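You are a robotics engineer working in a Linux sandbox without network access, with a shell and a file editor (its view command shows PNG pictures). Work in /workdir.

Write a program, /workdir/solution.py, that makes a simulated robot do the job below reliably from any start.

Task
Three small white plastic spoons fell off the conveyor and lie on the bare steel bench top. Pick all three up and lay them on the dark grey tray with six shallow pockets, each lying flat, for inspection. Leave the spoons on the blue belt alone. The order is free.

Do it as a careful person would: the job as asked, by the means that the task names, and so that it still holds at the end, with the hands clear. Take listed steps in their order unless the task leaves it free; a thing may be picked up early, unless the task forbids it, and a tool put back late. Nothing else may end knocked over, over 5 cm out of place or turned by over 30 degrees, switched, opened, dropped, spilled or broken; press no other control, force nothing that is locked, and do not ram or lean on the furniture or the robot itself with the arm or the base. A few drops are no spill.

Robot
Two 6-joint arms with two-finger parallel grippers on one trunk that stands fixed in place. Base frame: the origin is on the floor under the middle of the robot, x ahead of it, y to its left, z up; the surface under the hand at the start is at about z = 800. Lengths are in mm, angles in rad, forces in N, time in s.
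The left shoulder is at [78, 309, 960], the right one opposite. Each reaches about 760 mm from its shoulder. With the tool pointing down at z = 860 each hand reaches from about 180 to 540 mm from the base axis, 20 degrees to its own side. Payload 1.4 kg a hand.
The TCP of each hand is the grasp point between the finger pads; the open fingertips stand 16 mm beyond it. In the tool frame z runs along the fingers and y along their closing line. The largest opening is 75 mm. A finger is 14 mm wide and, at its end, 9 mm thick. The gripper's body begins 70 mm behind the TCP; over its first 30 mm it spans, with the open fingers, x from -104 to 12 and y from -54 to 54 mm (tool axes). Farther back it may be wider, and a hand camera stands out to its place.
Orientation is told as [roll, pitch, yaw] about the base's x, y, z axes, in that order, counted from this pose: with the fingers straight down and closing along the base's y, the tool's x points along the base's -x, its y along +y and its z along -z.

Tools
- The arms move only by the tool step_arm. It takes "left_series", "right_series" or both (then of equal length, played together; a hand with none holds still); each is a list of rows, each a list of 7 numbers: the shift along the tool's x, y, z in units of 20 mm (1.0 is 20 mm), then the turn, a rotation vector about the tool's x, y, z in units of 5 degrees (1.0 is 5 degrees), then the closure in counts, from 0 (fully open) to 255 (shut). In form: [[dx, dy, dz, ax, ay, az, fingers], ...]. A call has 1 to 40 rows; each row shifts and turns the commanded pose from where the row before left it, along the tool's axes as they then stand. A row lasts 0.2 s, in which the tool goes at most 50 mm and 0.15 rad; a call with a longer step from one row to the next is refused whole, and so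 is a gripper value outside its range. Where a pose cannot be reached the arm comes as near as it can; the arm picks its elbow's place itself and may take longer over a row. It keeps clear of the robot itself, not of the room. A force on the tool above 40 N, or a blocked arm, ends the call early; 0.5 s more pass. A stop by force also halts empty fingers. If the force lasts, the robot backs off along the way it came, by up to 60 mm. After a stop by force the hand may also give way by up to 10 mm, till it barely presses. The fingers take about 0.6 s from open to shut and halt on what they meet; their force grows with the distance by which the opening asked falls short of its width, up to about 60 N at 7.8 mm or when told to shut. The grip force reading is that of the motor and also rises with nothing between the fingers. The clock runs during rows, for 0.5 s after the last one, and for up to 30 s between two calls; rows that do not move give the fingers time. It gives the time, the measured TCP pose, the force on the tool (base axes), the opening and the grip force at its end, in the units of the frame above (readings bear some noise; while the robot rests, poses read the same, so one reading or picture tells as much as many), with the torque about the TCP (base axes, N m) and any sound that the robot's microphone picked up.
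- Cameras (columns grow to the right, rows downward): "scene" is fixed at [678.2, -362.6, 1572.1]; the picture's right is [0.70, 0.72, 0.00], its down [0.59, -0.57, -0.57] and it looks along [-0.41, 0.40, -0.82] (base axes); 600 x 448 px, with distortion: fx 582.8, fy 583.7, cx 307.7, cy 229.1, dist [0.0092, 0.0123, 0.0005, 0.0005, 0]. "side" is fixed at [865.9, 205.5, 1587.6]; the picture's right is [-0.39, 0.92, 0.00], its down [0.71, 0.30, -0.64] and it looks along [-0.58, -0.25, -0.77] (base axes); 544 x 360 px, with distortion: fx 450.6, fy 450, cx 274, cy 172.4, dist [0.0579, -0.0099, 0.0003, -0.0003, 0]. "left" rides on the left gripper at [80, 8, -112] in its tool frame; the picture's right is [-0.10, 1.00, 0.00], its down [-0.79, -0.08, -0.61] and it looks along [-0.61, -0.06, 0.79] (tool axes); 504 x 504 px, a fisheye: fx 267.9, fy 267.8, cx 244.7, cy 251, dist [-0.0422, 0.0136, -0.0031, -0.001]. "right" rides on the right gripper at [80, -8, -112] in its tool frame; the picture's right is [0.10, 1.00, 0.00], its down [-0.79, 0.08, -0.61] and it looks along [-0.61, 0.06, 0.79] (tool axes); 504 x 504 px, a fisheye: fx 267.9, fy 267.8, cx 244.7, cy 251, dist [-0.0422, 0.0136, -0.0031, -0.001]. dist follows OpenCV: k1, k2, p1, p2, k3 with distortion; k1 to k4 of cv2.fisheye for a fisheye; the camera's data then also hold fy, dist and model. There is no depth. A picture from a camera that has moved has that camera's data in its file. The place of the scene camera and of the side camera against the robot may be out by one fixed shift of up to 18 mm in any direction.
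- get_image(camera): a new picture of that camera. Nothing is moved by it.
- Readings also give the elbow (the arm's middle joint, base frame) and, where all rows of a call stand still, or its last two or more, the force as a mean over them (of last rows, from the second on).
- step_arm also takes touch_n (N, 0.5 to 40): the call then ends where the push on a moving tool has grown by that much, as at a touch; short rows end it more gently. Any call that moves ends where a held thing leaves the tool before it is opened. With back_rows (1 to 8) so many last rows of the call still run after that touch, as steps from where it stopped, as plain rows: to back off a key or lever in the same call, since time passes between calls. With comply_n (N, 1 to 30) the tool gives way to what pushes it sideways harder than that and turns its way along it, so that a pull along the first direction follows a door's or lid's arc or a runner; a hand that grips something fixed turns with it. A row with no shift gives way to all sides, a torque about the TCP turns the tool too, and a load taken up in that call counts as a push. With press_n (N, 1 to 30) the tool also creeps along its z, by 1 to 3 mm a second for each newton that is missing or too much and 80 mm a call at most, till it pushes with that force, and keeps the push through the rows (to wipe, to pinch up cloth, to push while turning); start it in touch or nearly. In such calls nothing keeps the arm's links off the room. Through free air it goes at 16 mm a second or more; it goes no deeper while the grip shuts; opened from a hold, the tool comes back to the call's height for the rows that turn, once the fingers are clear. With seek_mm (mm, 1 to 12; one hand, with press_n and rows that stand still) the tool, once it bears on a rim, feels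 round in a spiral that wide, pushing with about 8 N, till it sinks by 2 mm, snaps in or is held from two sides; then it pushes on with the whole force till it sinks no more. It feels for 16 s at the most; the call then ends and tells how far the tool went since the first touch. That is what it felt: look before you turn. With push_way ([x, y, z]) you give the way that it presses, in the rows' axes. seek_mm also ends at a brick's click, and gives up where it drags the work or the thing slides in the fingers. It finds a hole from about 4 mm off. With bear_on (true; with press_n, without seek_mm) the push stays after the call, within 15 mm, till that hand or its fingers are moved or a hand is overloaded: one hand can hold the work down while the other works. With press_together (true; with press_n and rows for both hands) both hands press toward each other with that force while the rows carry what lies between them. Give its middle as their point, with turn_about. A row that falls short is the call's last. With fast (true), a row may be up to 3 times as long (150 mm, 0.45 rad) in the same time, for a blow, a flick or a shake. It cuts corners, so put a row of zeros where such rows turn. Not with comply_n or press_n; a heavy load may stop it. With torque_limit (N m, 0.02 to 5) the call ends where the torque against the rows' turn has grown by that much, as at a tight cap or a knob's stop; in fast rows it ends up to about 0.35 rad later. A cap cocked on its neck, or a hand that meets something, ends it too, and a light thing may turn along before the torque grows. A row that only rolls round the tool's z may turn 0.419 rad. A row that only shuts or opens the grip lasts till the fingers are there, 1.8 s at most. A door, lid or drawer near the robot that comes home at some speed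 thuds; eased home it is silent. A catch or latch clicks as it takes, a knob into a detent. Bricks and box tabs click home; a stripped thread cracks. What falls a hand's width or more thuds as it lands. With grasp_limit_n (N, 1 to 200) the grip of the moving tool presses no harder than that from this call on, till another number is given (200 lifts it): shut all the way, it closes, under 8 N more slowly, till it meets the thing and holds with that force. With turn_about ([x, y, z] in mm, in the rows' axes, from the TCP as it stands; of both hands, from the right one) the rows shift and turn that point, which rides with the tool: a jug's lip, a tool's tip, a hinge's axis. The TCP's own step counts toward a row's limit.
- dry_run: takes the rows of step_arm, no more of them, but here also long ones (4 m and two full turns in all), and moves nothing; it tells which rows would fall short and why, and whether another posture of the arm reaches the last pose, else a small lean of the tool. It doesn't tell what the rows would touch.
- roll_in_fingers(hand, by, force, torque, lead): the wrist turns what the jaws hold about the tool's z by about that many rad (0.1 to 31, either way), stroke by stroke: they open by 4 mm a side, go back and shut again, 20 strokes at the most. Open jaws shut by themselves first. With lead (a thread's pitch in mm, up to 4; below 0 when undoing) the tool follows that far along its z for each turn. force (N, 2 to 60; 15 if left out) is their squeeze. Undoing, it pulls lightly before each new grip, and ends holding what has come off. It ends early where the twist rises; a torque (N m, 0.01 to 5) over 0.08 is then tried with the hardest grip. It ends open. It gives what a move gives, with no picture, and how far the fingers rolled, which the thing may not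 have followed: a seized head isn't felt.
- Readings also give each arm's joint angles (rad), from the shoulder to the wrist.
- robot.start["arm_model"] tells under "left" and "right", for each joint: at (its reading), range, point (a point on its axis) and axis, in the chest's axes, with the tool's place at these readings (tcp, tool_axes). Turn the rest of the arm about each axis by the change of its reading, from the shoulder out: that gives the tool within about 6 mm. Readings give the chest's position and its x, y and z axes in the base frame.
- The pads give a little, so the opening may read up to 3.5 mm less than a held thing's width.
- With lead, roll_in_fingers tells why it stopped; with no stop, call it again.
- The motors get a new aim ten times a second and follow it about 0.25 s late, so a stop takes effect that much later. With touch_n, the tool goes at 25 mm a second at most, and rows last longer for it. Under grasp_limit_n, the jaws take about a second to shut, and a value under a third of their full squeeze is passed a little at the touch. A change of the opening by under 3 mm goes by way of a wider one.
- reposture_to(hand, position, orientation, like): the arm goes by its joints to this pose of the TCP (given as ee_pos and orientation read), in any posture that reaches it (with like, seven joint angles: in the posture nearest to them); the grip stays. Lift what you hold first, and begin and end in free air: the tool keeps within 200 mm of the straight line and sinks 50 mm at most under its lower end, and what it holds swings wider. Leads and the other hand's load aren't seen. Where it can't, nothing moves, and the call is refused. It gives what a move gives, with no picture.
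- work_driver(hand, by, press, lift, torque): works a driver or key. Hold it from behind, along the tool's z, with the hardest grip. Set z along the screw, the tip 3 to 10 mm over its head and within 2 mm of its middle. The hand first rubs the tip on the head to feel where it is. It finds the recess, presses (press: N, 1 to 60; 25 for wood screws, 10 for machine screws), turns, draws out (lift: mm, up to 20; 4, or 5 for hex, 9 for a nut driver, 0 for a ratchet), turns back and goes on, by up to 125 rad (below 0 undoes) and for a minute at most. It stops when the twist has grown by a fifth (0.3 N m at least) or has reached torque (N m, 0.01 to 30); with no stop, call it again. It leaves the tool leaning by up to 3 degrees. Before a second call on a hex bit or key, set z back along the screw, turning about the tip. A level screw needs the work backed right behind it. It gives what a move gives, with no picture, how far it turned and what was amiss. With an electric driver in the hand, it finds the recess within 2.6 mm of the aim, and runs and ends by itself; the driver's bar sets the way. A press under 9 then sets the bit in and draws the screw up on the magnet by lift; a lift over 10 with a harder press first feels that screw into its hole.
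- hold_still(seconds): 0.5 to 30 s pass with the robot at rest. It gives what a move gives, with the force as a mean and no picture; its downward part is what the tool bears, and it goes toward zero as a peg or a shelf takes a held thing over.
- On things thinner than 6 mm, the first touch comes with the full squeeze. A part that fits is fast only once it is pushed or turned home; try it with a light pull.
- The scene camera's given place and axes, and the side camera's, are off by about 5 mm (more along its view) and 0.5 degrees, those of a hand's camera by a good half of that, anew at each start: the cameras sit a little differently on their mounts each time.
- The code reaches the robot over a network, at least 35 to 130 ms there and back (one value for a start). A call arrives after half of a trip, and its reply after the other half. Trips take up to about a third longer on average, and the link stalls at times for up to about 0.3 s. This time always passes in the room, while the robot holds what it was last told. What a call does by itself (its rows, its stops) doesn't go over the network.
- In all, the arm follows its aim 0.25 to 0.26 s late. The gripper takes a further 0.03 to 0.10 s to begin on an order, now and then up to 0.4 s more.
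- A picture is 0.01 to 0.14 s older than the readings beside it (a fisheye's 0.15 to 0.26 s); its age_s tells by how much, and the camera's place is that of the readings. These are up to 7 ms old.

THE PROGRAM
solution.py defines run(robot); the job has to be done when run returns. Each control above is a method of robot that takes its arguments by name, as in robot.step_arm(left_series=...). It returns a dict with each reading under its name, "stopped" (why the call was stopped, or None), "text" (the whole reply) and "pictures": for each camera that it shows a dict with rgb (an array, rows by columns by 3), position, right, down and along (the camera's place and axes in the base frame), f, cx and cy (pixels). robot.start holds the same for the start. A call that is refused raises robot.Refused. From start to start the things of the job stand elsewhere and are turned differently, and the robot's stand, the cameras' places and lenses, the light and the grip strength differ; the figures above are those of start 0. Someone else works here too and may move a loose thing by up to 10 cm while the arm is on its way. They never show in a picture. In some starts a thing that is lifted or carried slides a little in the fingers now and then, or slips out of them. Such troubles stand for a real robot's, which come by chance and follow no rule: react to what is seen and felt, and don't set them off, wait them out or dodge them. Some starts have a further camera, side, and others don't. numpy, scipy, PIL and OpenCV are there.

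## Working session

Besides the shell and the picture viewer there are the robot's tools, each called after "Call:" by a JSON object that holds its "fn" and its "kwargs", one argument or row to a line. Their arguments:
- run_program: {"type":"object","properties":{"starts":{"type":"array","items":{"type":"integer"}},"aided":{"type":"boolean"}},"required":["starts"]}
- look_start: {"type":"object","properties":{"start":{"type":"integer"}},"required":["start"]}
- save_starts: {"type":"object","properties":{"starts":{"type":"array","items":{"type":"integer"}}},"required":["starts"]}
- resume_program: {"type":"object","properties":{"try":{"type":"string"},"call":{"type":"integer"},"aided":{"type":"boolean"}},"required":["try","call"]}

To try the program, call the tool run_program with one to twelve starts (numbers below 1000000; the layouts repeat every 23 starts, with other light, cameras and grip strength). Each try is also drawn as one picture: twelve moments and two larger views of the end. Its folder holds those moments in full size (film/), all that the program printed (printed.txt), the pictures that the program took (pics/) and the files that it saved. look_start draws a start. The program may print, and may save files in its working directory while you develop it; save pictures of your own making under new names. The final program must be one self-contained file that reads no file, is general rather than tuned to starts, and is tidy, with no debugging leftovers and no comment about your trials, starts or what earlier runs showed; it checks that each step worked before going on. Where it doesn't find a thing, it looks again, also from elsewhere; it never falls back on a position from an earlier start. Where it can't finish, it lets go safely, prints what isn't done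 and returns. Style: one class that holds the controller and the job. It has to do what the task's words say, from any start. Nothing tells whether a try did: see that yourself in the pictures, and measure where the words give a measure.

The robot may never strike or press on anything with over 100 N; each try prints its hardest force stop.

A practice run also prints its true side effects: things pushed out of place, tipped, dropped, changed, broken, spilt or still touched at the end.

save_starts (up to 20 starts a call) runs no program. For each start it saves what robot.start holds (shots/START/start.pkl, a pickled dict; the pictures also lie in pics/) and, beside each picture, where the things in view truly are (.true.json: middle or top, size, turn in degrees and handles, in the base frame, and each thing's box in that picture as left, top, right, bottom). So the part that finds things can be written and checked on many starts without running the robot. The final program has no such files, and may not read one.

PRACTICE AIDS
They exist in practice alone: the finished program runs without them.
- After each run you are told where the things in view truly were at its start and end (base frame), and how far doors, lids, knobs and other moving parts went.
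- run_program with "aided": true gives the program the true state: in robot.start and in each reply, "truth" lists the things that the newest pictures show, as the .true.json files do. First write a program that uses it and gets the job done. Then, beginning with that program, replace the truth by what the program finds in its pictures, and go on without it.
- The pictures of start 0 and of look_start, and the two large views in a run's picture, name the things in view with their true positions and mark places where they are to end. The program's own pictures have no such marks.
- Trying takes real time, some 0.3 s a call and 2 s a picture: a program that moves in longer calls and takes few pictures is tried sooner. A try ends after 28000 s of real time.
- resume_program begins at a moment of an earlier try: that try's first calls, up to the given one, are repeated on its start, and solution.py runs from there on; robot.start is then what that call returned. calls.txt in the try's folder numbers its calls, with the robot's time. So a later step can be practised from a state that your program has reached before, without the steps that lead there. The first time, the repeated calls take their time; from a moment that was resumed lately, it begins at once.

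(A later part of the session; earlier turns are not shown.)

```bash
cd /workdir && cat src/d_job*
```

```text
# ---------------------------------------------------------------- the job

class SpoonJob:
    """Finds the tray and the spoons with the hand cameras, and moves the spoons one at a time."""

    def __init__(self, robot):
        self.robot, self.reading = robot, robot.start
        self.arms = {hand: SimpleNamespace(
            chain=arm_chain(robot.start, hand),
            errors=np.zeros(9),       # six joint offsets and a shift, learnt from views of the tray
            mount=np.eye(4),          # the camera's true place on the hand against its given one,
            shifts=[],                # and the single measurements of it
            direction=np.zeros(6),    # the way each joint moved last
            opening=OPENING, span=2 * BOWL[1], parked=False) for hand in HANDS}
        self.sightings = []           # views in which the tray was measured
        self.conveyor = UNSEEN_CONVEYOR
        self.cups = np.zeros((0, 4))
        self.tray = None              # pose of the middle of the tray's top
        self.loose = []               # spoons on the bench
        self.lost = []                # those that a close look has missed
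        self.laid = []                # spoons on the tray
        self.checked = False          # whether that list tells how the tray stands now
        self.bumps = 0
        self.nudges = 0
        self.drag = 0.0               # how far the nudges have moved the tray

    # ------------------------------------------------------------ where the hands are

    def joints(self, hand):
        return np.array(self.reading[f"{hand}_joint angles"])[self.arms[hand].chain.used]

    def read_pose(self, hand):
        rotation = Rotation.from_euler("xyz", self.reading[f"{hand}_orientation"]).as_matrix()
        return pose(rotation @ TOOL_DOWN, self.reading[f"{hand}_ee_pos"])

    def correction(self, hand, joints):
        """Takes a pose as it is read at these joint angles to where it truly is."""
        chain, errors = self.arms[hand].chain, self.arms[hand].errors
        return pose(position=errors[6:]) @ forward(chain, joints + errors[:6])[0] @ inverse(forward(chain, joints)[0])

    def tool(self, hand):
        return self.correction(hand, self.joints(hand)) @ self.read_pose(hand)

    def joints_for(self, hand, tool):
        """The joint readings at which the tool truly has this pose, and whether it is in easy reach."""
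        arm = self.arms[hand]
        joints, miss = solve_arm(arm.chain, pose(position=-arm.errors[6:]) @ tool)
        joints = joints - arm.errors[:6]
        spare = np.minimum(joints - arm.chain.limits[:, 0], arm.chain.limits[:, 1] - joints)
        return joints, miss < 1 and spare.min() > 0.1 and spare[ELBOW] > 0.18 and joints[ELBOW] > STRAIGHT_ELBOW

    def width(self, hand):
        return self.reading[f"{hand}_grip_width"]

    def holding(self, hand):
        arm = self.arms[hand]
        return arm.opening == 0 and -5 < self.width(hand) - arm.span < 3

    def bumped(self, hand):
        """Whether the last move ran into something with more than the fingertips."""
        hard_stop = any(word in (self.reading["stopped"] or "") for word in ("its limit", "blocked"))
        return hard_stop or np.linalg.norm(self.reading[f"{hand}_ft_torque"]) > BUMP_TORQUE

    # ------------------------------------------------------------ moving

    def play(self, hand, rows, **limits):
        """Play rows with the fingers as they were last told; True unless the call was stopped."""
        closure = round(255 * (1 - self.arms[hand].opening / FULL_OPENING))
        for first in range(0, len(rows), 40):
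            series = [row + [closure] for row in rows[first:first + 40]]
            self.reading = self.robot.step_arm(**{f"{hand}_series": series}, **limits)
            self.bumps += self.bumped(hand)
            if self.reading["stopped"] or self.bumped(hand):
                return False
        return True

    def set_fingers(self, hand, opening):
        self.arms[hand].opening = opening
        for _ in range(4):
            before = self.width(hand)
            self.play(hand, [STILL] * 3, grasp_limit_n=GRIP_FORCE)
            if abs(self.width(hand) - opening) < 1.5 or abs(self.width(hand) - before) < 0.5:
                break

    def pinch(self, hand):
        """Shut the fingers while they bear on the bench, so that they cannot ride up over sloping sides."""
        self.play(hand, [STILL] * 6, press_n=PINCH_FORCE)
        self.arms[hand].opening = 0
        self.play(hand, [STILL] * 14, press_n=PINCH_FORCE, grasp_limit_n=GRIP_FORCE)

    def drive(self, hand, change, pace=30.0, **limits):
        """Change the joint angles along a straight path of the tool, allowing for the joints' friction."""
        arm, joints = self.arms[hand], self.joints(hand)
        direction = np.where(abs(change) > 0.0015, np.sign(change), arm.direction)
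        first = forward(arm.chain, joints + FRICTION * arm.direction)[0]
        last = forward(arm.chain, joints + change + FRICTION * direction)[0]
        done = self.play(hand, rows_along(path_between(first, last, pace)), **limits)
        arm.direction, arm.parked = direction * done, False
        return done

    def go(self, hand, tool, pace=30.0, **limits):
        """Move straight to a pose; False if something holds the hand up or it loses its load."""
        for _ in range(6):
            before = self.tool(hand)
            done = self.drive(hand, self.joints_for(hand, tool)[0] - self.joints(hand), pace, **limits)
            if self.bumped(hand):
                return False
            if np.linalg.norm(difference(tool, self.tool(hand))[:3]) < 8:
                return True
            if not done and (not limits or np.linalg.norm(difference(before, self.tool(hand))[:3]) < 2):
                return False     # a guarded move that still gets on was only stopped by friction
        return False

    def trim(self, hand, error):
        """Take out a small pose error without the shoulder, which sticks too much for that."""
        slope = forward(self.arms[hand].chain, self.joints(hand))[1] * POSE_WEIGHTS[:, None]
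        slope[:, SHOULDER] = 0
        change = np.linalg.solve(slope.T @ slope + 20 * np.eye(6), slope.T @ (error * POSE_WEIGHTS))
        return self.drive(hand, change, pace=6.0)

    def settle(self, hand, tool, tolerance):
        """Come down gently to a pose near the work and stand within tolerance of it."""
        if np.linalg.norm(difference(tool, self.tool(hand))[:3]) > 10:
            if not self.go(hand, raised(tool, 6), pace=5.0, touch_n=GUARD_FORCE):
                return False
        for _ in range(6):
            error = difference(tool, self.tool(hand))
            if np.linalg.norm(error[:3] * (1, 1, 0.7)) < tolerance and abs(error[5]) < 0.03:
                break
            if not self.trim(hand, error):
                return False
        return True

    def rise(self, hand, z):
        """Lift the TCP to z, if it is lower.  An arm that this would stretch draws back as well."""
        tool = self.tool(hand)
        height = z - tool[2, 3]
        if height > 6:
            stretched = self.joints_for(hand, raised(tool, height))[0][ELBOW] < STRAIGHT_ELBOW + 0.1
            self.go(hand, pose(position=(-0.5 * height * stretched, 0, height)) @ tool, pace=15.0)

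    def route(self, hand, tool):
        """The stops on the way to a pose, drawn back as far as it takes to get round the conveyor."""
        ends = self.tool(hand), tool
        least = min(CLEARANCE, *(hand_clearance(self.conveyor, end) for end in ends)) - 3
        for limit in np.arange(max(end[0, 3] for end in ends), MIDDLE[1] - 30, -30):
            stops = [pose(position=(min(limit - end[0, 3], 0), 0, 0)) @ end for end in ends]
            if all(hand_clearance(self.conveyor, place) > least for place in path_between(*stops, 15)):
                return [stop for stop, end in zip(stops, ends) if gap(stop, end) > 1] + [tool]
        return [tool]

    def travel(self, hand, tool, height=LOOK_HEIGHT):
        """Go to a pose with the fingertips at least height over the bench, the other hand out of the way."""
        loaded = self.holding(hand)
        self.park(OTHER[hand])
        self.rise(hand, BENCH_Z + TIP + height)
        return all(self.holding(hand) == loaded and self.go(hand, stop) for stop in self.route(hand, tool))

    def park(self, hand):
        if not self.arms[hand].parked:
            self.rise(hand, BENCH_Z + TIP + TRAVEL_HEIGHT)
            self.go(hand, pose(TOOL_DOWN, np.array(PARK) * (1, SIDE[hand], 1)), pace=40.0)
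            self.arms[hand].parked = True

    def touch_down(self, hand, tool):
        """Lower the fingers in short steps till they rest on something; gives how far over the pose that is."""
        heights = []
        for _ in range(20):
            error = difference(tool, self.tool(hand))
            heights.append(-error[2])
            if heights[-1] < -9 or (len(heights) > 2 and heights[-3] - heights[-1] < 0.7):
                break
            error[2] = -max(1.5, min(4.0, heights[-1] - 2))
            self.trim(hand, error)
        self.trim(hand, np.array([0, 0, 0.5, 0, 0, 0]))
        return heights[-1]

    # ------------------------------------------------------------ looking

    def look(self, hand):
        """A picture from a hand at rest.  The first ones also tell where the camera sits against the fingers."""
        for _ in range(6):
            before = self.read_pose(hand)
            self.reading = self.robot.hold_still(seconds=0.5)
            if np.linalg.norm(difference(before, self.read_pose(hand)) * POSE_WEIGHTS) < 0.6:
                break
        arm, view = self.arms[hand], make_view(self.robot.get_image(camera=hand)["pictures"][hand])
        view.hand, view.joints, view.given = hand, self.joints(hand), view.pose
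        tool = inverse(view.given) @ self.read_pose(hand)
        if len(arm.shifts) < 7 and arm.opening == OPENING:
            fitted = fit_fingers(view, tool, self.width(hand))
            if fitted is not None:
                arm.shifts.append((tool - fitted)[:3, 3])
                arm.mount = pose(position=np.median(arm.shifts, 0))
        hide_gripper(view, inverse(arm.mount) @ tool, self.width(hand))
        return self.located(view)

    def located(self, view):
        view.pose = self.correction(view.hand, view.joints) @ view.given @ self.arms[view.hand].mount
        return view

    def measure_tray(self, view, search=True):
        """Fit the tray where it was, or else wherever it is in the view, and learn from it."""
        fit = self.tray is not None and fit_tray(view, self.tray)
        if not fit and search:
            fit = find_tray(view, SEARCH_AREA)
        if not fit:
            return False
        view.tray = fit
        if fit.quality > 0.8 and fit.edges > 100:
            self.sightings.append(view)
            self.calibrate()
        seen = self.located(view).pose @ fit.frame
        yaw = heading(seen)
        if self.tray is not None:
            yaw = heading(self.tray) + wrap(yaw - heading(self.tray), math.pi)
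        self.tray = flat_pose(*seen[:3, 3], yaw)
        return True

    def calibrate(self):
        """Find the arms' errors from the tray being level, of known height, and mostly where it was before."""
        spread = np.tile(ARM_ERRORS, 2)
        for outlier in (30, 15, 8, 4, 3, 3):
            errors = np.concatenate([self.arms[hand].errors for hand in HANDS])
            terms, earlier = [], []
            for view in self.sightings:
                arm, column = self.arms[view.hand], 9 * HANDS.index(view.hand)
                tool, jacobian = forward(arm.chain, view.joints + arm.errors[:6])
                tray = self.located(view).pose @ view.tray.frame
                slope = np.zeros((6, 18))
                slope[:, column:column + 6] = jacobian
                slope[:3, column:column + 6] += np.cross(jacobian[3:].T, tray[:3, 3] - tool[:3, 3]).T
                slope[:3, column + 6:column + 9] = np.eye(3)
                state = np.r_[tray[:3, 3] - (0, 0, TRAY_Z), -tray[1, 2], tray[0, 2], heading(tray)]
                far = max(np.linalg.norm(view.tray.frame[:3, 3]) / 220, 1)
                noise = np.array([1.5, 1.5, far, 0.006, 0.006, 0.01]) * far
                terms.append((state[2:5] / noise[2:5], slope[2:5] / noise[2:5, None]))
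                for other_state, other_slope, other_noise in earlier[-3:]:
                    change, both = state - other_state, 1.5 * np.hypot(noise, other_noise)
                    change[5] = wrap(change[5], math.pi)
                    terms.append(((change / both)[[0, 1, 5]], ((slope - other_slope) / both[:, None])[[0, 1, 5]]))
                earlier.append((state, slope, noise))
            normal, gradient = np.diag(spread ** -2), errors / spread ** 2
            for miss, slope in terms:
                weight = 1 / (1 + miss @ miss / outlier ** 2) ** 2
                normal, gradient = normal + weight * slope.T @ slope, gradient + weight * slope.T @ miss
            for hand, values in zip(HANDS, np.split(errors - np.linalg.solve(normal, gradient), 2)):
                self.arms[hand].errors = values

    def view_of(self, hand, point, distance, swing=0.0):
        """A picture that shows a point from this distance, clear of the fingers; None if out of reach."""
        base = self.arms[hand].chain.points[0]
        yaw = math.atan2(point[1] - base[1], point[0] - base[0]) + swing * SIDE[hand]
        sight = np.array([80.0, 0, -112]) + distance * np.array([-0.17, 0, 0.985])
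        for lean in np.radians([0, 10, 20, 30, 40]):
            rotation = turn((0, 0, yaw)) @ turn((0, -lean, 0)) @ TOOL_DOWN
            tool = pose(rotation, (point[0], point[1], BENCH_Z) - rotation @ sight)
            if self.joints_for(hand, tool)[1] and hand_clearance(self.conveyor, tool) > CLEARANCE:
                self.travel(hand, tool, TRAVEL_HEIGHT)
                return self.look(hand)
        return None

    def note_spoons(self, view, centre, radius):
        """Bring the list of loose spoons up to date round a point."""
        area = [(max(low, at - radius), min(high, at + radius)) for (low, high), at in zip(SEARCH_AREA, centre)]
        expected = [spoon for spoon in self.loose
                    if within(area, spoon.pose) and np.linalg.norm(spoon.pose[:3, 3] - view.pose[:3, 3]) < 240]
        for spoon in expected:
            if in_sight(view, apply(spoon.pose, SPOON_OUTLINE)):
                spoon.score = 0.0
        for found in find_spoons(view, area, BENCH_Z + RIM_HEIGHT, expected=expected):
            spoon = next((spoon for spoon in self.loose if gap(spoon.pose, found.pose) < 24), None)
            if spoon is None:
                tries = max((lost.tries for lost in self.lost if gap(lost.pose, found.pose) < 10), default=0)
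                self.loose.append(SimpleNamespace(tries=tries, **vars(found)))
            elif found.score > spoon.score - 0.05:
< truncated lines 279-406 >
...[LEANS * math.cos(turned) < 0 if spoon.flipped else LEANS >= 0]
                cost, lean = min((weight * abs(lean) + min(pockets[hand, lean], relayed)
                                  + self.strain(hand, spoon.pose @ offset, lean), lean) for lean in leans)
                hides_bowl = by_stub and turned == 0
                if cost < math.inf:
                    grips.append(SimpleNamespace(
                        cost=cost + extra + 2 * hides_bowl, spoon=spoon, hand=hand, lean=lean, offset=offset,
                        span=span, by_stub=by_stub, relay=pockets[hand, lean] > relayed))
            grips.sort(key=lambda grip: grip.cost)
        return grips

    def plan(self, spoons):
        """A grip on that one of the spoons which leaves the least choice; None if there is none."""
        pockets = {(hand, lean): self.best_pocket(hand, lean)[0] for hand in HANDS for lean in LEANS}
        options = (self.grips(spoon, pockets) for spoon in spoons)
        choices = [grips[grips[0].spoon.tries // 2 % len(grips)] for grips in options if grips]
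        return max(choices, key=lambda grip: min(grip.cost, 2.5) - 3 * grip.spoon.tries, default=None)

    def room(self, place, spoon):
        """How much bare bench a spoon would have round it at a place."""
        others = [gap(place, other.pose) - BOWL[0] for other in self.loose if other is not spoon]
        return min(others + [self.off_tray(place), clearance(np.vstack([self.conveyor, self.cups]), place[:3, 3])])

    def free_spot(self, grip):
        """A clear place in the middle of the bench, or else where the held spoon came from."""
        for y, x in itertools.product(sorted(range(-200, 201, 40), key=abs), MIDDLE):
            place = flat_pose(x, y, BENCH_Z + RIM_HEIGHT, 0)
            if self.room(place, grip.spoon) > 50 and self.strain(grip.hand, place, grip.lean) < 2:
                return place
        return grip.spoon.pose @ grip.offset

    # ------------------------------------------------------------ picking and laying

    def find_again(self, hand, spoon, reach):
        """Measure a spoon that lies just under the fingers; False if it is not there."""
        found = match_spoon(self.look(hand), spoon.pose, spoon.flipped, reach, reach / 25)
        if found.score > TRACK_SCORE:
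            spoon.pose = found.pose
        return found.score > TRACK_SCORE

    def approach(self, grip):
        """Bring the open hand over a spoon; False if a spoon on the bench no longer lies as it did."""
        hand, spoon, planned, flipped = grip.hand, grip.spoon, grip.spoon.pose, grip.spoon.flipped
        if self.arms[hand].opening != OPENING:
            self.set_fingers(hand, OPENING)
        if not self.travel(hand, tool_for(grip, LOOK_HEIGHT)):
            return False
        if not self.on_tray(planned):
            spoon.score = 0.0      # only this picture counts
            self.note_spoons(self.look(hand), planned[:2, 3], 50)
        seen = spoon.score > CLOSE_SCORE - 0.1 * grip.lean
        same = spoon.flipped == flipped and abs(wrap(heading(spoon.pose) - heading(planned))) < 0.4
        return seen and same and self.strain(hand, spoon.pose @ grip.offset, grip.lean) < math.inf

    def hover(self, grip, height):
        """Line the open fingers up just over a spoon, going by the pictures; False if that does not work."""
        for _ in range(4):
            if not (self.settle(grip.hand, tool_for(grip, height), 1.5) and self.find_again(grip.hand, grip.spoon, 9)):
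                break
            if gap(tool_for(grip, height), self.tool(grip.hand)) < 3.5:
                return True
        return False

    def straddle(self, grip):
        """Set the open fingers down on either side of a spoon."""
        hand, spoon = grip.hand, grip.spoon
        for _ in range(3):
            if not self.hover(grip, AIM_HEIGHT):
                break
            # The touch tells the bench's height better than the joints do.
            spoon.pose = raised(spoon.pose, self.touch_down(hand, tool_for(grip, 0)))
            if abs(spoon.pose[2, 3] - BENCH_Z - RIM_HEIGHT) > 9 or not self.find_again(hand, spoon, 7):
                break
            if gap(tool_for(grip, 0), self.tool(hand)) < 3.5:
                return True
        return False

    def pick(self, grip):
        """Take a spoon; gives its pose in the tool's axes, or None."""
        hand, spoon = grip.hand, grip.spoon
        spoon.tries += 1
        if not (self.approach(grip) and self.straddle(grip)):
            return None
        if grip.by_stub:
            self.pinch(hand)
        self.set_fingers(hand, 0)
        self.arms[hand].span = grip.span
        if not self.holding(hand):
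            self.set_fingers(hand, OPENING)
            return None
        self.forget(spoon)
        tool = self.tool(hand)
        centred = apply(tool, (inverse(tool) @ spoon.pose)[:3, 3] * (1, 0, 1))
        return inverse(tool) @ flat_pose(*centred, heading(tool) + math.pi * (grip.offset[0, 0] < 0))

    def put_down(self, hand, place, lean):
        """Set the held spoon down on the bench and let go."""
        if self.travel(hand, tool_over(place, lean, CARRY_HEIGHT), CARRY_HEIGHT) and self.holding(hand):
            if self.settle(hand, tool_over(place, lean, AIM_HEIGHT), 2.0):
                self.touch_down(hand, tool_over(place, lean))
        self.set_fingers(hand, self.arms[hand].span + 12)

    def lay(self, grip, held):
        """Carry the held spoon to a free pocket and let it go just over the ribs; False if that did not work."""
        hand, chosen_at, low = grip.hand, None, False

        def aim(height):
            place = self.pocket(index) @ flat_pose(0, 0, height, turned + math.pi * (held[0, 0] > 0))
            return place @ flat_pose(STUB / 2, 0, 0, 0)

        for slack in np.linspace(1, 2, 10):     # a stiff arm may never stand quite right
            if chosen_at is None or gap(chosen_at, self.tray) > 10:
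                strain, index, turned = self.best_pocket(hand, grip.lean)
                if strain == math.inf:
                    return False
                chosen_at, low = self.tray, False
                moved = self.travel(hand, aim(CARRY_HEIGHT - TRAY_HEIGHT) @ inverse(held), CARRY_HEIGHT)
            else:
                moved, low = self.settle(hand, aim(RELEASE_HEIGHT) @ inverse(held), 0.9), True
            view = self.look(hand)
            if not self.holding(hand):
                return False
            found = match_spoon(view, self.tool(hand) @ held, grip.spoon.flipped, 10, 0.3)
            if found.score > SURE_SCORE:
                held = inverse(self.tool(hand)) @ found.pose
            if not self.measure_tray(view):
                view, chosen_at = self.view_of(hand, self.tray[:2, 3], 260), None
                if not (view and self.measure_tray(view)):
                    return False
                continue
            miss = inverse(aim(RELEASE_HEIGHT)) @ self.tool(hand) @ held
            if low and (abs(np.r_[miss[:3, 3], heading(miss)]) < slack * RELEASE_TOLERANCE).all():
                self.set_fingers(hand, OPENING)
                return True
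            if not moved:
                chosen_at = None
        return False

    def transfer(self, grip):
        """Move one spoon on its way, and look at what has come of it."""
        hand, held = grip.hand, self.pick(grip)
        if held is None:
            print("A spoon could not be taken where it was seen; looking again.")
            self.look_round(hand, grip.spoon.pose[:2, 3])
            return
        if grip.relay or not self.lay(grip, held):
            if self.holding(hand):
                print("Setting a spoon down on the bench, to take it anew.")
                self.put_down(hand, self.free_spot(grip), grip.lean)
            else:
                print("A spoon slipped out of the fingers; looking for it.")
            point = self.tool(hand)[:2, 3]
            self.rise(hand, BENCH_Z + TIP + LOOK_HEIGHT)
            self.set_fingers(hand, OPENING)
            self.look_round(hand, point)
        self.checked = self.inspect_tray(hand)

    # ------------------------------------------------------------ putting right what has fallen badly

    def slide_grip(self, spoon, goal, steer):
        """The easiest way to set the fingertips on a spoon and slide it to a goal; None if there is none."""
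        best, least = None, math.inf
        for (lean, turned, along), hand in itertools.product(STEER_STANCES if steer else SLIDE_STANCES, HANDS):
            offset = flat_pose(along, 0, 0, turned)
            from_rim = min(map(self.off_tray, footprint(spoon.pose @ offset, SLIDE_OPENING)))
            cost = base = 6 * lean + 0.05 * abs(along) + (0 if steer else 0.5 * max(5 - from_rim, 0))
            for place in path_between(spoon.pose @ offset, goal @ offset, 50):
                if cost < least:
                    cost = max(cost, base + self.strain(hand, place, lean))
            if cost < least:
                best, least = SimpleNamespace(spoon=spoon, hand=hand, lean=lean, offset=offset), cost
        return best

    def slide(self, spoon, goal, steer=False):
        """Slide a spoon toward a goal under the fingertips, then check the tray; False if no hand can get at it."""
        grip, step = self.slide_grip(spoon, goal, steer), inverse(spoon.pose) @ goal
        if grip is None:
            return False
        print("Sliding a spoon that lies badly.")
        hand, tray = grip.hand, self.tray
        if self.approach(grip) and self.hover(grip, AIM_HEIGHT + RIM_HEIGHT):
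            self.set_fingers(hand, STEER_OPENING if steer else SLIDE_OPENING)
            self.touch_down(hand, tool_for(grip, RIM_HEIGHT))
            press = dict(press_n=SLIDE_FORCE, push_way=(-self.tool(hand)[2, :3]).tolist())     # straight down
            self.play(hand, [STILL] * 6, **press)
            target = spoon.pose @ step @ inverse(spoon.pose) @ self.tool(hand)
            for _ in range(3):
                target[2, 3] = self.tool(hand)[2, 3]
                change = self.joints_for(hand, target)[0] - self.joints(hand)
                if not self.drive(hand, change, pace=4.0, **press) or gap(target, self.tool(hand)) < 2:
                    break
        self.checked = self.inspect_tray(hand)
        self.drag += np.linalg.norm(apply(self.tray - tray, TRAY_OUTLINE), axis=1).max()
        return True

    def slide_clear(self, spoon):
        """Slide a spoon that cannot be taken where it lies to an open place toward the middle of the bench."""
        def merit(goal):
            way = [self.room(place, spoon) for place in path_between(spoon.pose, goal, 10)]
            safe = off_middle(goal) < max(off_middle(spoon.pose) + 5, 25) and min(way) > min(way[0] - 2, 35)
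            return safe, min(way[-1], 40) - 0.1 * gap(goal, spoon.pose) - 0.3 * off_middle(goal)

        spoon.tries += 1
        self.look_round(nearer_hand(spoon.pose), spoon.pose[:2, 3], 225)
        start, by_tray = spoon.pose, self.off_tray(spoon.pose) < BY_TRAY
        lengths = (NUDGE_LENGTH,) if by_tray else (20, 35, 50, 75, 100)
        goal = max((pose(position=(far * math.cos(angle), far * math.sin(angle), 0)) @ start
                    for far in lengths for angle in np.arange(24) * math.pi / 12), key=merit)
        risky = by_tray and self.drag + NUDGE_LENGTH > MOST_DRAG
        if spoon.score > SURE_SCORE and not risky and self.slide(spoon, goal):
            self.look_round(nearer_hand(goal), (start + goal)[:2, 3] / 2, 225)
            if gap(start, spoon.pose) > 10:
                spoon.tries = 0

    def seat(self, spoon):
        """Nudge a spoon that lies askew on the tray toward a free pocket, unless that puts the tray at risk."""
        def effort(goal):
            return gap(goal, spoon.pose) + 40 * abs(wrap(heading(goal) - heading(spoon.pose)))

        self.nudges += 1
        spoon.pose = raised(spoon.pose, 4)
        edge = self.conveyor[0, 0] - EDGE_TO_PLATE
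        goals = [self.pocket(index) @ flat_pose(0, 0, 0, turned) @ flat_pose(STUB / 2, 0, 0, 0)
                 for index in self.free_pockets(but=spoon) for turned in (0, math.pi)]
        for goal in sorted(goals, key=effort):
            way = (goal - spoon.pose)[:3, 3]
            step = way * NUDGE_LENGTH / max(np.linalg.norm(way), NUDGE_LENGTH)
            supported = min(spoon.pose[0, 3], self.tray[0, 3] - 10) + min(step[0], 0) > edge + 20
            risky = not supported or self.drag + np.linalg.norm(step) > MOST_DRAG
            if not risky and self.slide(spoon, pose(position=step - way) @ goal, steer=True):
                return

    # ------------------------------------------------------------ the whole job

    def work(self):
        surveys = 0
        for _ in range(ROUNDS):
            askew = [spoon for spoon in self.laid if not spoon.seated and self.nudges < NUDGES]
            ranked = sorted(self.loose, key=lambda spoon: 0.03 * spoon.tries - spoon.score)
            likely = [spoon for spoon in ranked[:max(SPOONS - len(self.laid), 0)]
                      if spoon.score > SURE_SCORE - 0.02 * (surveys - 1) and spoon.tries < 3 + 2 * surveys]
            clue = max((spoon for spoon in self.loose if not spoon.tries), key=lambda spoon: spoon.score, default=None)
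            if self.checked and askew:
                self.seat(askew[0])
            elif self.checked and len(self.laid) >= SPOONS:
                return
            elif self.checked and likely:
                grip = self.plan(likely)
                if grip:
                    self.transfer(grip)
                else:
                    self.slide_clear(likely[0])
            elif self.checked and clue:
                clue.tries += 1
                self.look_round(nearer_hand(clue.pose), clue.pose[:2, 3], 225)
            elif surveys < len(SURVEY_TURNS):
                self.survey(SURVEY_TURNS[surveys])
                self.checked = self.inspect_tray(HANDS[-1])
                surveys += 1
            else:
                return

    def run(self):
        try:
            self.work()
        except self.robot.Refused as refusal:
            print(f"The robot refused a move: {refusal}")
        for hand in HANDS:
            if self.holding(hand):
                self.touch_down(hand, raised(self.tool(hand), BENCH_Z + TIP - self.tool(hand)[2, 3]))
                self.set_fingers(hand, self.arms[hand].span + 12)
            self.park(hand)
        seated = sum(spoon.seated for spoon in self.laid)
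        if not self.checked:
            print("Not done: the tray could not be " + ("found." if self.tray is None else "checked."))
        elif seated >= SPOONS:
            print("Done: all three spoons lie flat in pockets of the tray.")
        else:
            print(f"Not done: {len(self.laid)} of {SPOONS} spoons lie on the tray, {seated} of them flat in a pocket.")


def run(robot):
    SpoonJob(robot).run()
```

```bash
cd /workdir && cat harness_rake.py && cat build.sh && sed -n 275,410p src/d_job.py
```

```text
# ======== practice harness: draw a spoon back with slanting shut fingers
def tool_raking(point, tilt, side):
    rotation = turn((0, -tilt, 0)) @ turn((0, 0, side * math.pi / 2)) @ TOOL_DOWN
    return pose(rotation, point - rotation @ (0, -4 * np.sign(rotation[2, 1]), TIP))
def _rake(j, spoon, tilt, near, force, opening):
    def aim(back=0.0):
        return tool_raking(spoon.pose[:3, 3] - (near, 0, 0), tilt, side) @ pose(position=(0, 0, -back))
    options = []
    for hand, side in itertools.product(HANDS, (-1, 1)):
        (q, ok), ok2 = j.joints_for(hand, aim()), j.joints_for(hand, aim(70))[1]
        if ok and ok2: options.append((abs(q[WRIST_ROLL]) + abs(q[SWING]), hand, side))
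    if not options: return print('DROPPED no stance')
    _, hand, side = min(options)
    j.rise(hand, BENCH_Z + TIP + LOOK_HEIGHT); j.set_fingers(hand, opening)
    if not j.travel(hand, aim(70)): return print('DROPPED no travel')
    for back, reach in ((30, 9), (22, 7)):
        a = j.settle(hand, aim(back), 1.5); b = j.find_again(hand, spoon, reach)
    j.settle(hand, aim(5), 1.5)
    def tip(): t = j.tool(hand); return (apply(t, (0, -4 * np.sign(t[2, 1]), TIP)) - spoon.pose[:3, 3]).round(1), round(math.degrees(math.acos(-t[2, 2])))
    t0 = tip()
    press = dict(press_n=force, push_way=(-j.tool(hand)[2, :3]).tolist())
    j.play(hand, [STILL] * 6, **press)
    t1 = tip(); f1 = j.reading[hand + '_ft_force']
    target = pose(position=(-35, 0, 0)) @ j.tool(hand)
    for _ in range(3):
        target[2, 3] = j.tool(hand)[2, 3]
        change = j.joints_for(hand, target)[0] - j.joints(hand)
        if not j.drive(hand, change, pace=4.0, **press) or gap(target, j.tool(hand)) < 2: break
    t2 = tip()
    j.rise(hand, BENCH_Z + TIP + LOOK_HEIGHT); j.set_fingers(hand, OPENING)
    print('DROPPED   ', hand, side, b, t0, t1, f1, t2)
def _work(j):
    j.survey(0.0); j.checked = j.inspect_tray('right')
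    for tilt, near, force, opening in _CASES:
        ok = [s for s in j.loose if s.score > SURE_SCORE and s.pose[0, 3] > 380 and j.off_tray(s.pose) > 45 and j.off_tray(pose(position=(-60, 0, 0)) @ s.pose) > 45]
        if not ok: break
        spoon = max(ok, key=lambda s: s.pose[0, 3])
        j.look_round(nearer_hand(spoon.pose), spoon.pose[:2, 3], 225); before = spoon.pose.copy()
        _rake(j, spoon, math.radians(tilt), near, force, opening)
        j.look_round(nearer_hand(before), before[:2, 3], 225)
        now = min((s for s in j.loose if s.score > SURE_SCORE), key=lambda s: gap(s.pose, before))
        print('DROPPED', (tilt, near, force, opening), _p(before), 'moved', (now.pose - before)[:2, 3].round(), round(math.degrees(heading(now.pose))), 'F' * now.flipped)
SpoonJob.work = _work
_CASES = [(42, 0, 2, 0), (42, 7, 2, 0), (42, 0, 5, 0), (33, 0, 2, 0), (42, 7, 5, 0), (42, 0, 2, 5), (33, 7, 2, 0), (42, -4, 2, 0)]
#!/bin/bash
cd /workdir
if [ "$1" = final ]; then cat src/[a-d]_*.py > solution.py; else cat src/[a-d]_*.py src/z_dev.py > solution.py; fi
python -c "import ast;ast.parse(open('solution.py').read())" && wc -l solution.py
            if spoon is None:
                tries = max((lost.tries for lost in self.lost if gap(lost.pose, found.pose) < 10), default=0)
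                self.loose.append(SimpleNamespace(tries=tries, **vars(found)))
            elif found.score > spoon.score - 0.05:
                spoon.pose, spoon.flipped, spoon.score = found.pose, found.flipped, max(found.score, spoon.score)
        self.lost += [spoon for spoon in self.loose if spoon.score == 0]
        self.loose = [spoon for spoon in self.loose if spoon.score > 0 and self.on_bench(spoon.pose)]

    def forget(self, spoon):
        self.loose = [other for other in self.loose if other is not spoon]

    def look_round(self, hand, point, distance=280):
        """Search the bench round a point, with this hand or else with the other."""
        view = self.view_of(hand, point, distance) or self.view_of(OTHER[hand], point, distance)
        if view:
            self.note_spoons(view, point, 0.6 * distance)

    def off_tray(self, place):
        """How far a place lies outside the tray's edge."""
        if self.tray is None:
            return math.inf
        return (abs((inverse(self.tray) @ place)[:2, 3]) - np.array(TRAY_SIZE) / 2).max()

    def on_tray(self, place):
        return self.off_tray(place) < TRAY_MARGIN

    def on_bench(self, place):
        return within(SEARCH_AREA, place) and clearance(self.conveyor[:1], place[:3, 3]) > 0 and not self.on_tray(place)

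    def survey(self, swing):
        """Look over the bench and what stands on it with both hands."""
        views, points = [], []
        for hand in HANDS:
            for x, y in SURVEY_POINTS:
                view = self.view_of(hand, (x, y * SIDE[hand]), 270, swing)
                if view:
                    self.measure_tray(view)
                    views.append(view)
                    points.append((x, y * SIDE[hand]))
            for turned in (swing + 0.8, swing - 0.5):
                view = self.tray is not None and self.view_of(hand, self.tray[:2, 3], 230, turned)
                if view:
                    self.measure_tray(view)
        if views:
            conveyor = find_conveyor([self.located(view) for view in views])
            self.conveyor, self.cups = self.conveyor if conveyor is None else conveyor, find_cups(views)
        for view, point in zip(views, points):
            self.note_spoons(view, point, 190)

    def inspect_tray(self, hand):
        """See what lies on the tray: over which pockets, and whether flat in one.  False without a full view."""
        for looker, swing in ((hand, 0.0), (hand, 0.0), (hand, 0.6), (OTHER[hand], 0.0)):
            view = self.tray is not None and self.view_of(looker, self.tray[:2, 3], 240, swing)
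            if view and self.measure_tray(view) and in_sight(view, apply(self.tray, 0.85 * TRAY_OUTLINE)):
                break
        else:
            return False
        self.loose, self.laid = [spoon for spoon in self.loose if self.on_bench(spoon.pose)], []
        area = [(at - 100, at + 100) for at in self.tray[:2, 3]]
        for spoon in find_spoons(view, area, self.tray[2, 3] - 0.5, spacing=16):
            shade = np.median(sample(view.grey, pixels(view, apply(spoon.pose, SPOON_OUTLINE[:3] / 2))))
            pale = shade > (view.tray.dark + view.tray.bright) / 2
            if pale and spoon.score > CLOSE_SCORE and self.on_tray(spoon.pose):
                outline = apply(inverse(self.tray) @ spoon.pose, SPOON_OUTLINE)
                beyond = (abs(outline[:, None, :2] - POCKETS) - np.array(POCKET_SIZE) / 2).max(2)
                straight = abs(wrap(heading(spoon.pose) - heading(self.tray), math.pi)) < SEATED_TURN
                spoon.pockets, spoon.seated = np.flatnonzero(beyond.min(0) < 0), straight and beyond.max(0).min() < 1.2
                self.laid.append(spoon)
        sure = [spoon for spoon in self.laid if spoon.seated or spoon.score > SURE_SCORE]
        if len(sure) + sum(spoon.score > SURE_SCORE for spoon in self.loose) >= SPOONS:
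            self.laid = sure     # a faint find counts only while a spoon is missing
        return True

    # ------------------------------------------------------------ planning

    def pocket(self, index):
        """Pose of the middle of a pocket, at the height of the rim of a spoon that lies on the ribs."""
        return self.tray @ flat_pose(*POCKETS[index], RIM_HEIGHT, 0)

    def free_pockets(self, but=None):
        """The pockets that no spoon, other than the one named, lies in or over."""
        taken = {index for spoon in self.laid if spoon is not but for index in spoon.pockets}
        return [index for index in range(len(POCKETS)) if index not in taken]

    def strain(self, hand, place, lean):
        """How awkward it is for a hand to work at a place with this lean; infinite if it cannot."""
        tool = tool_over(place, lean)
        clear = hand_clearance(self.conveyor, tool) - 3 * min(self.bumps, 4)
        if clear < LEAST_CLEARANCE:
            return math.inf
        for height in (0, LOOK_HEIGHT):
            joints, reached = self.joints_for(hand, tool_over(place, lean, height))
            if not reached:
                return math.inf
        risk = CLEARANCE - min(CLEARANCE, clear, hand_clearance(self.cups, tool))
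        elbow = abs(joints[ELBOW] - np.clip(joints[ELBOW], *EASY_ELBOW))
        across_chest = max(joints[SWING] + joints[SHOULDER] - 1.95, 0)
        return 2 * elbow + 6 * across_chest + 0.15 * joints[WRIST_ROLL] ** 2 + 0.008 * risk ** 2

    def best_pocket(self, hand, lean):
        """The easiest free pocket for a hand, as (strain, pocket, turn of the hand against the tray)."""
        options = []
        for index, turned in itertools.product(self.free_pockets(), (0, math.pi)):
            hides_tray = POCKETS[index, 0] * math.cos(turned) < 0
            strain = self.strain(hand, self.pocket(index) @ flat_pose(0, 0, 0, turned), lean)
            options.append((strain + 0.15 * hides_tray, index, turned))
        return min(options, default=(math.inf, None, 0))

    def crowded(self, spoon, place):
        """Whether a spoon leans on the tray, or a finger that comes down at this place would land on something."""
        feet = footprint(place, OPENING)
        on_spoon = any(np.linalg.norm((inverse(other.pose) @ foot)[:2, 3] / (BOWL[0] + 6, BOWL[1] + 2)) < 1
                       for other in self.loose if other is not spoon for foot in feet)
        leaning = any(self.off_tray(spoon.pose @ pose(position=point)) < -3 for point in SPOON_OUTLINE)
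        return on_spoon or leaning or any(self.off_tray(foot) < 1.5 for foot in feet)

    def grips(self, spoon, pockets):
        """The ways to take a spoon, best first.  One that is taken out of reach of the pockets is relayed."""
        by_stub = spoon.flipped or spoon.tries % 3 == 2     # upside down, a bowl has no side to hold by
        if by_stub and spoon.tries < 3 and off_middle(spoon.pose) > 25:
            return []      # a pinched stub may shoot away, so that is done where there is room all round
        grips, weight = [], STUB_LEAN_COST if by_stub else LEAN_COST
        relayed = RELAY_COST + min(weight * abs(lean) + strain for (_, lean), strain in pockets.items())
        for along, skew, span, extra in STUB_GRIPS if by_stub else BOWL_GRIPS:
            if grips and not spoon.tries and grips[0].cost < extra:
                break
            for hand, turned in itertools.product(HANDS, (skew, skew + math.pi)):
                offset = flat_pose(along, 0, 0, turned)
                if self.crowded(spoon, spoon.pose @ offset):
                    continue
                # Only fingertips that stand on their corners next to the bowl get down to a flipped spoon's edge.
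                leans = LEANS[LEANS * math.cos(turned) < 0 if spoon.flipped else LEANS >= 0]
                cost, lean = min((weight * abs(lean) + min(pockets[hand, lean], relayed)
                                  + self.strain(hand, spoon.pose @ offset, lean), lean) for lean in leans)
                hides_bowl = by_stub and turned == 0
                if cost < math.inf:
```

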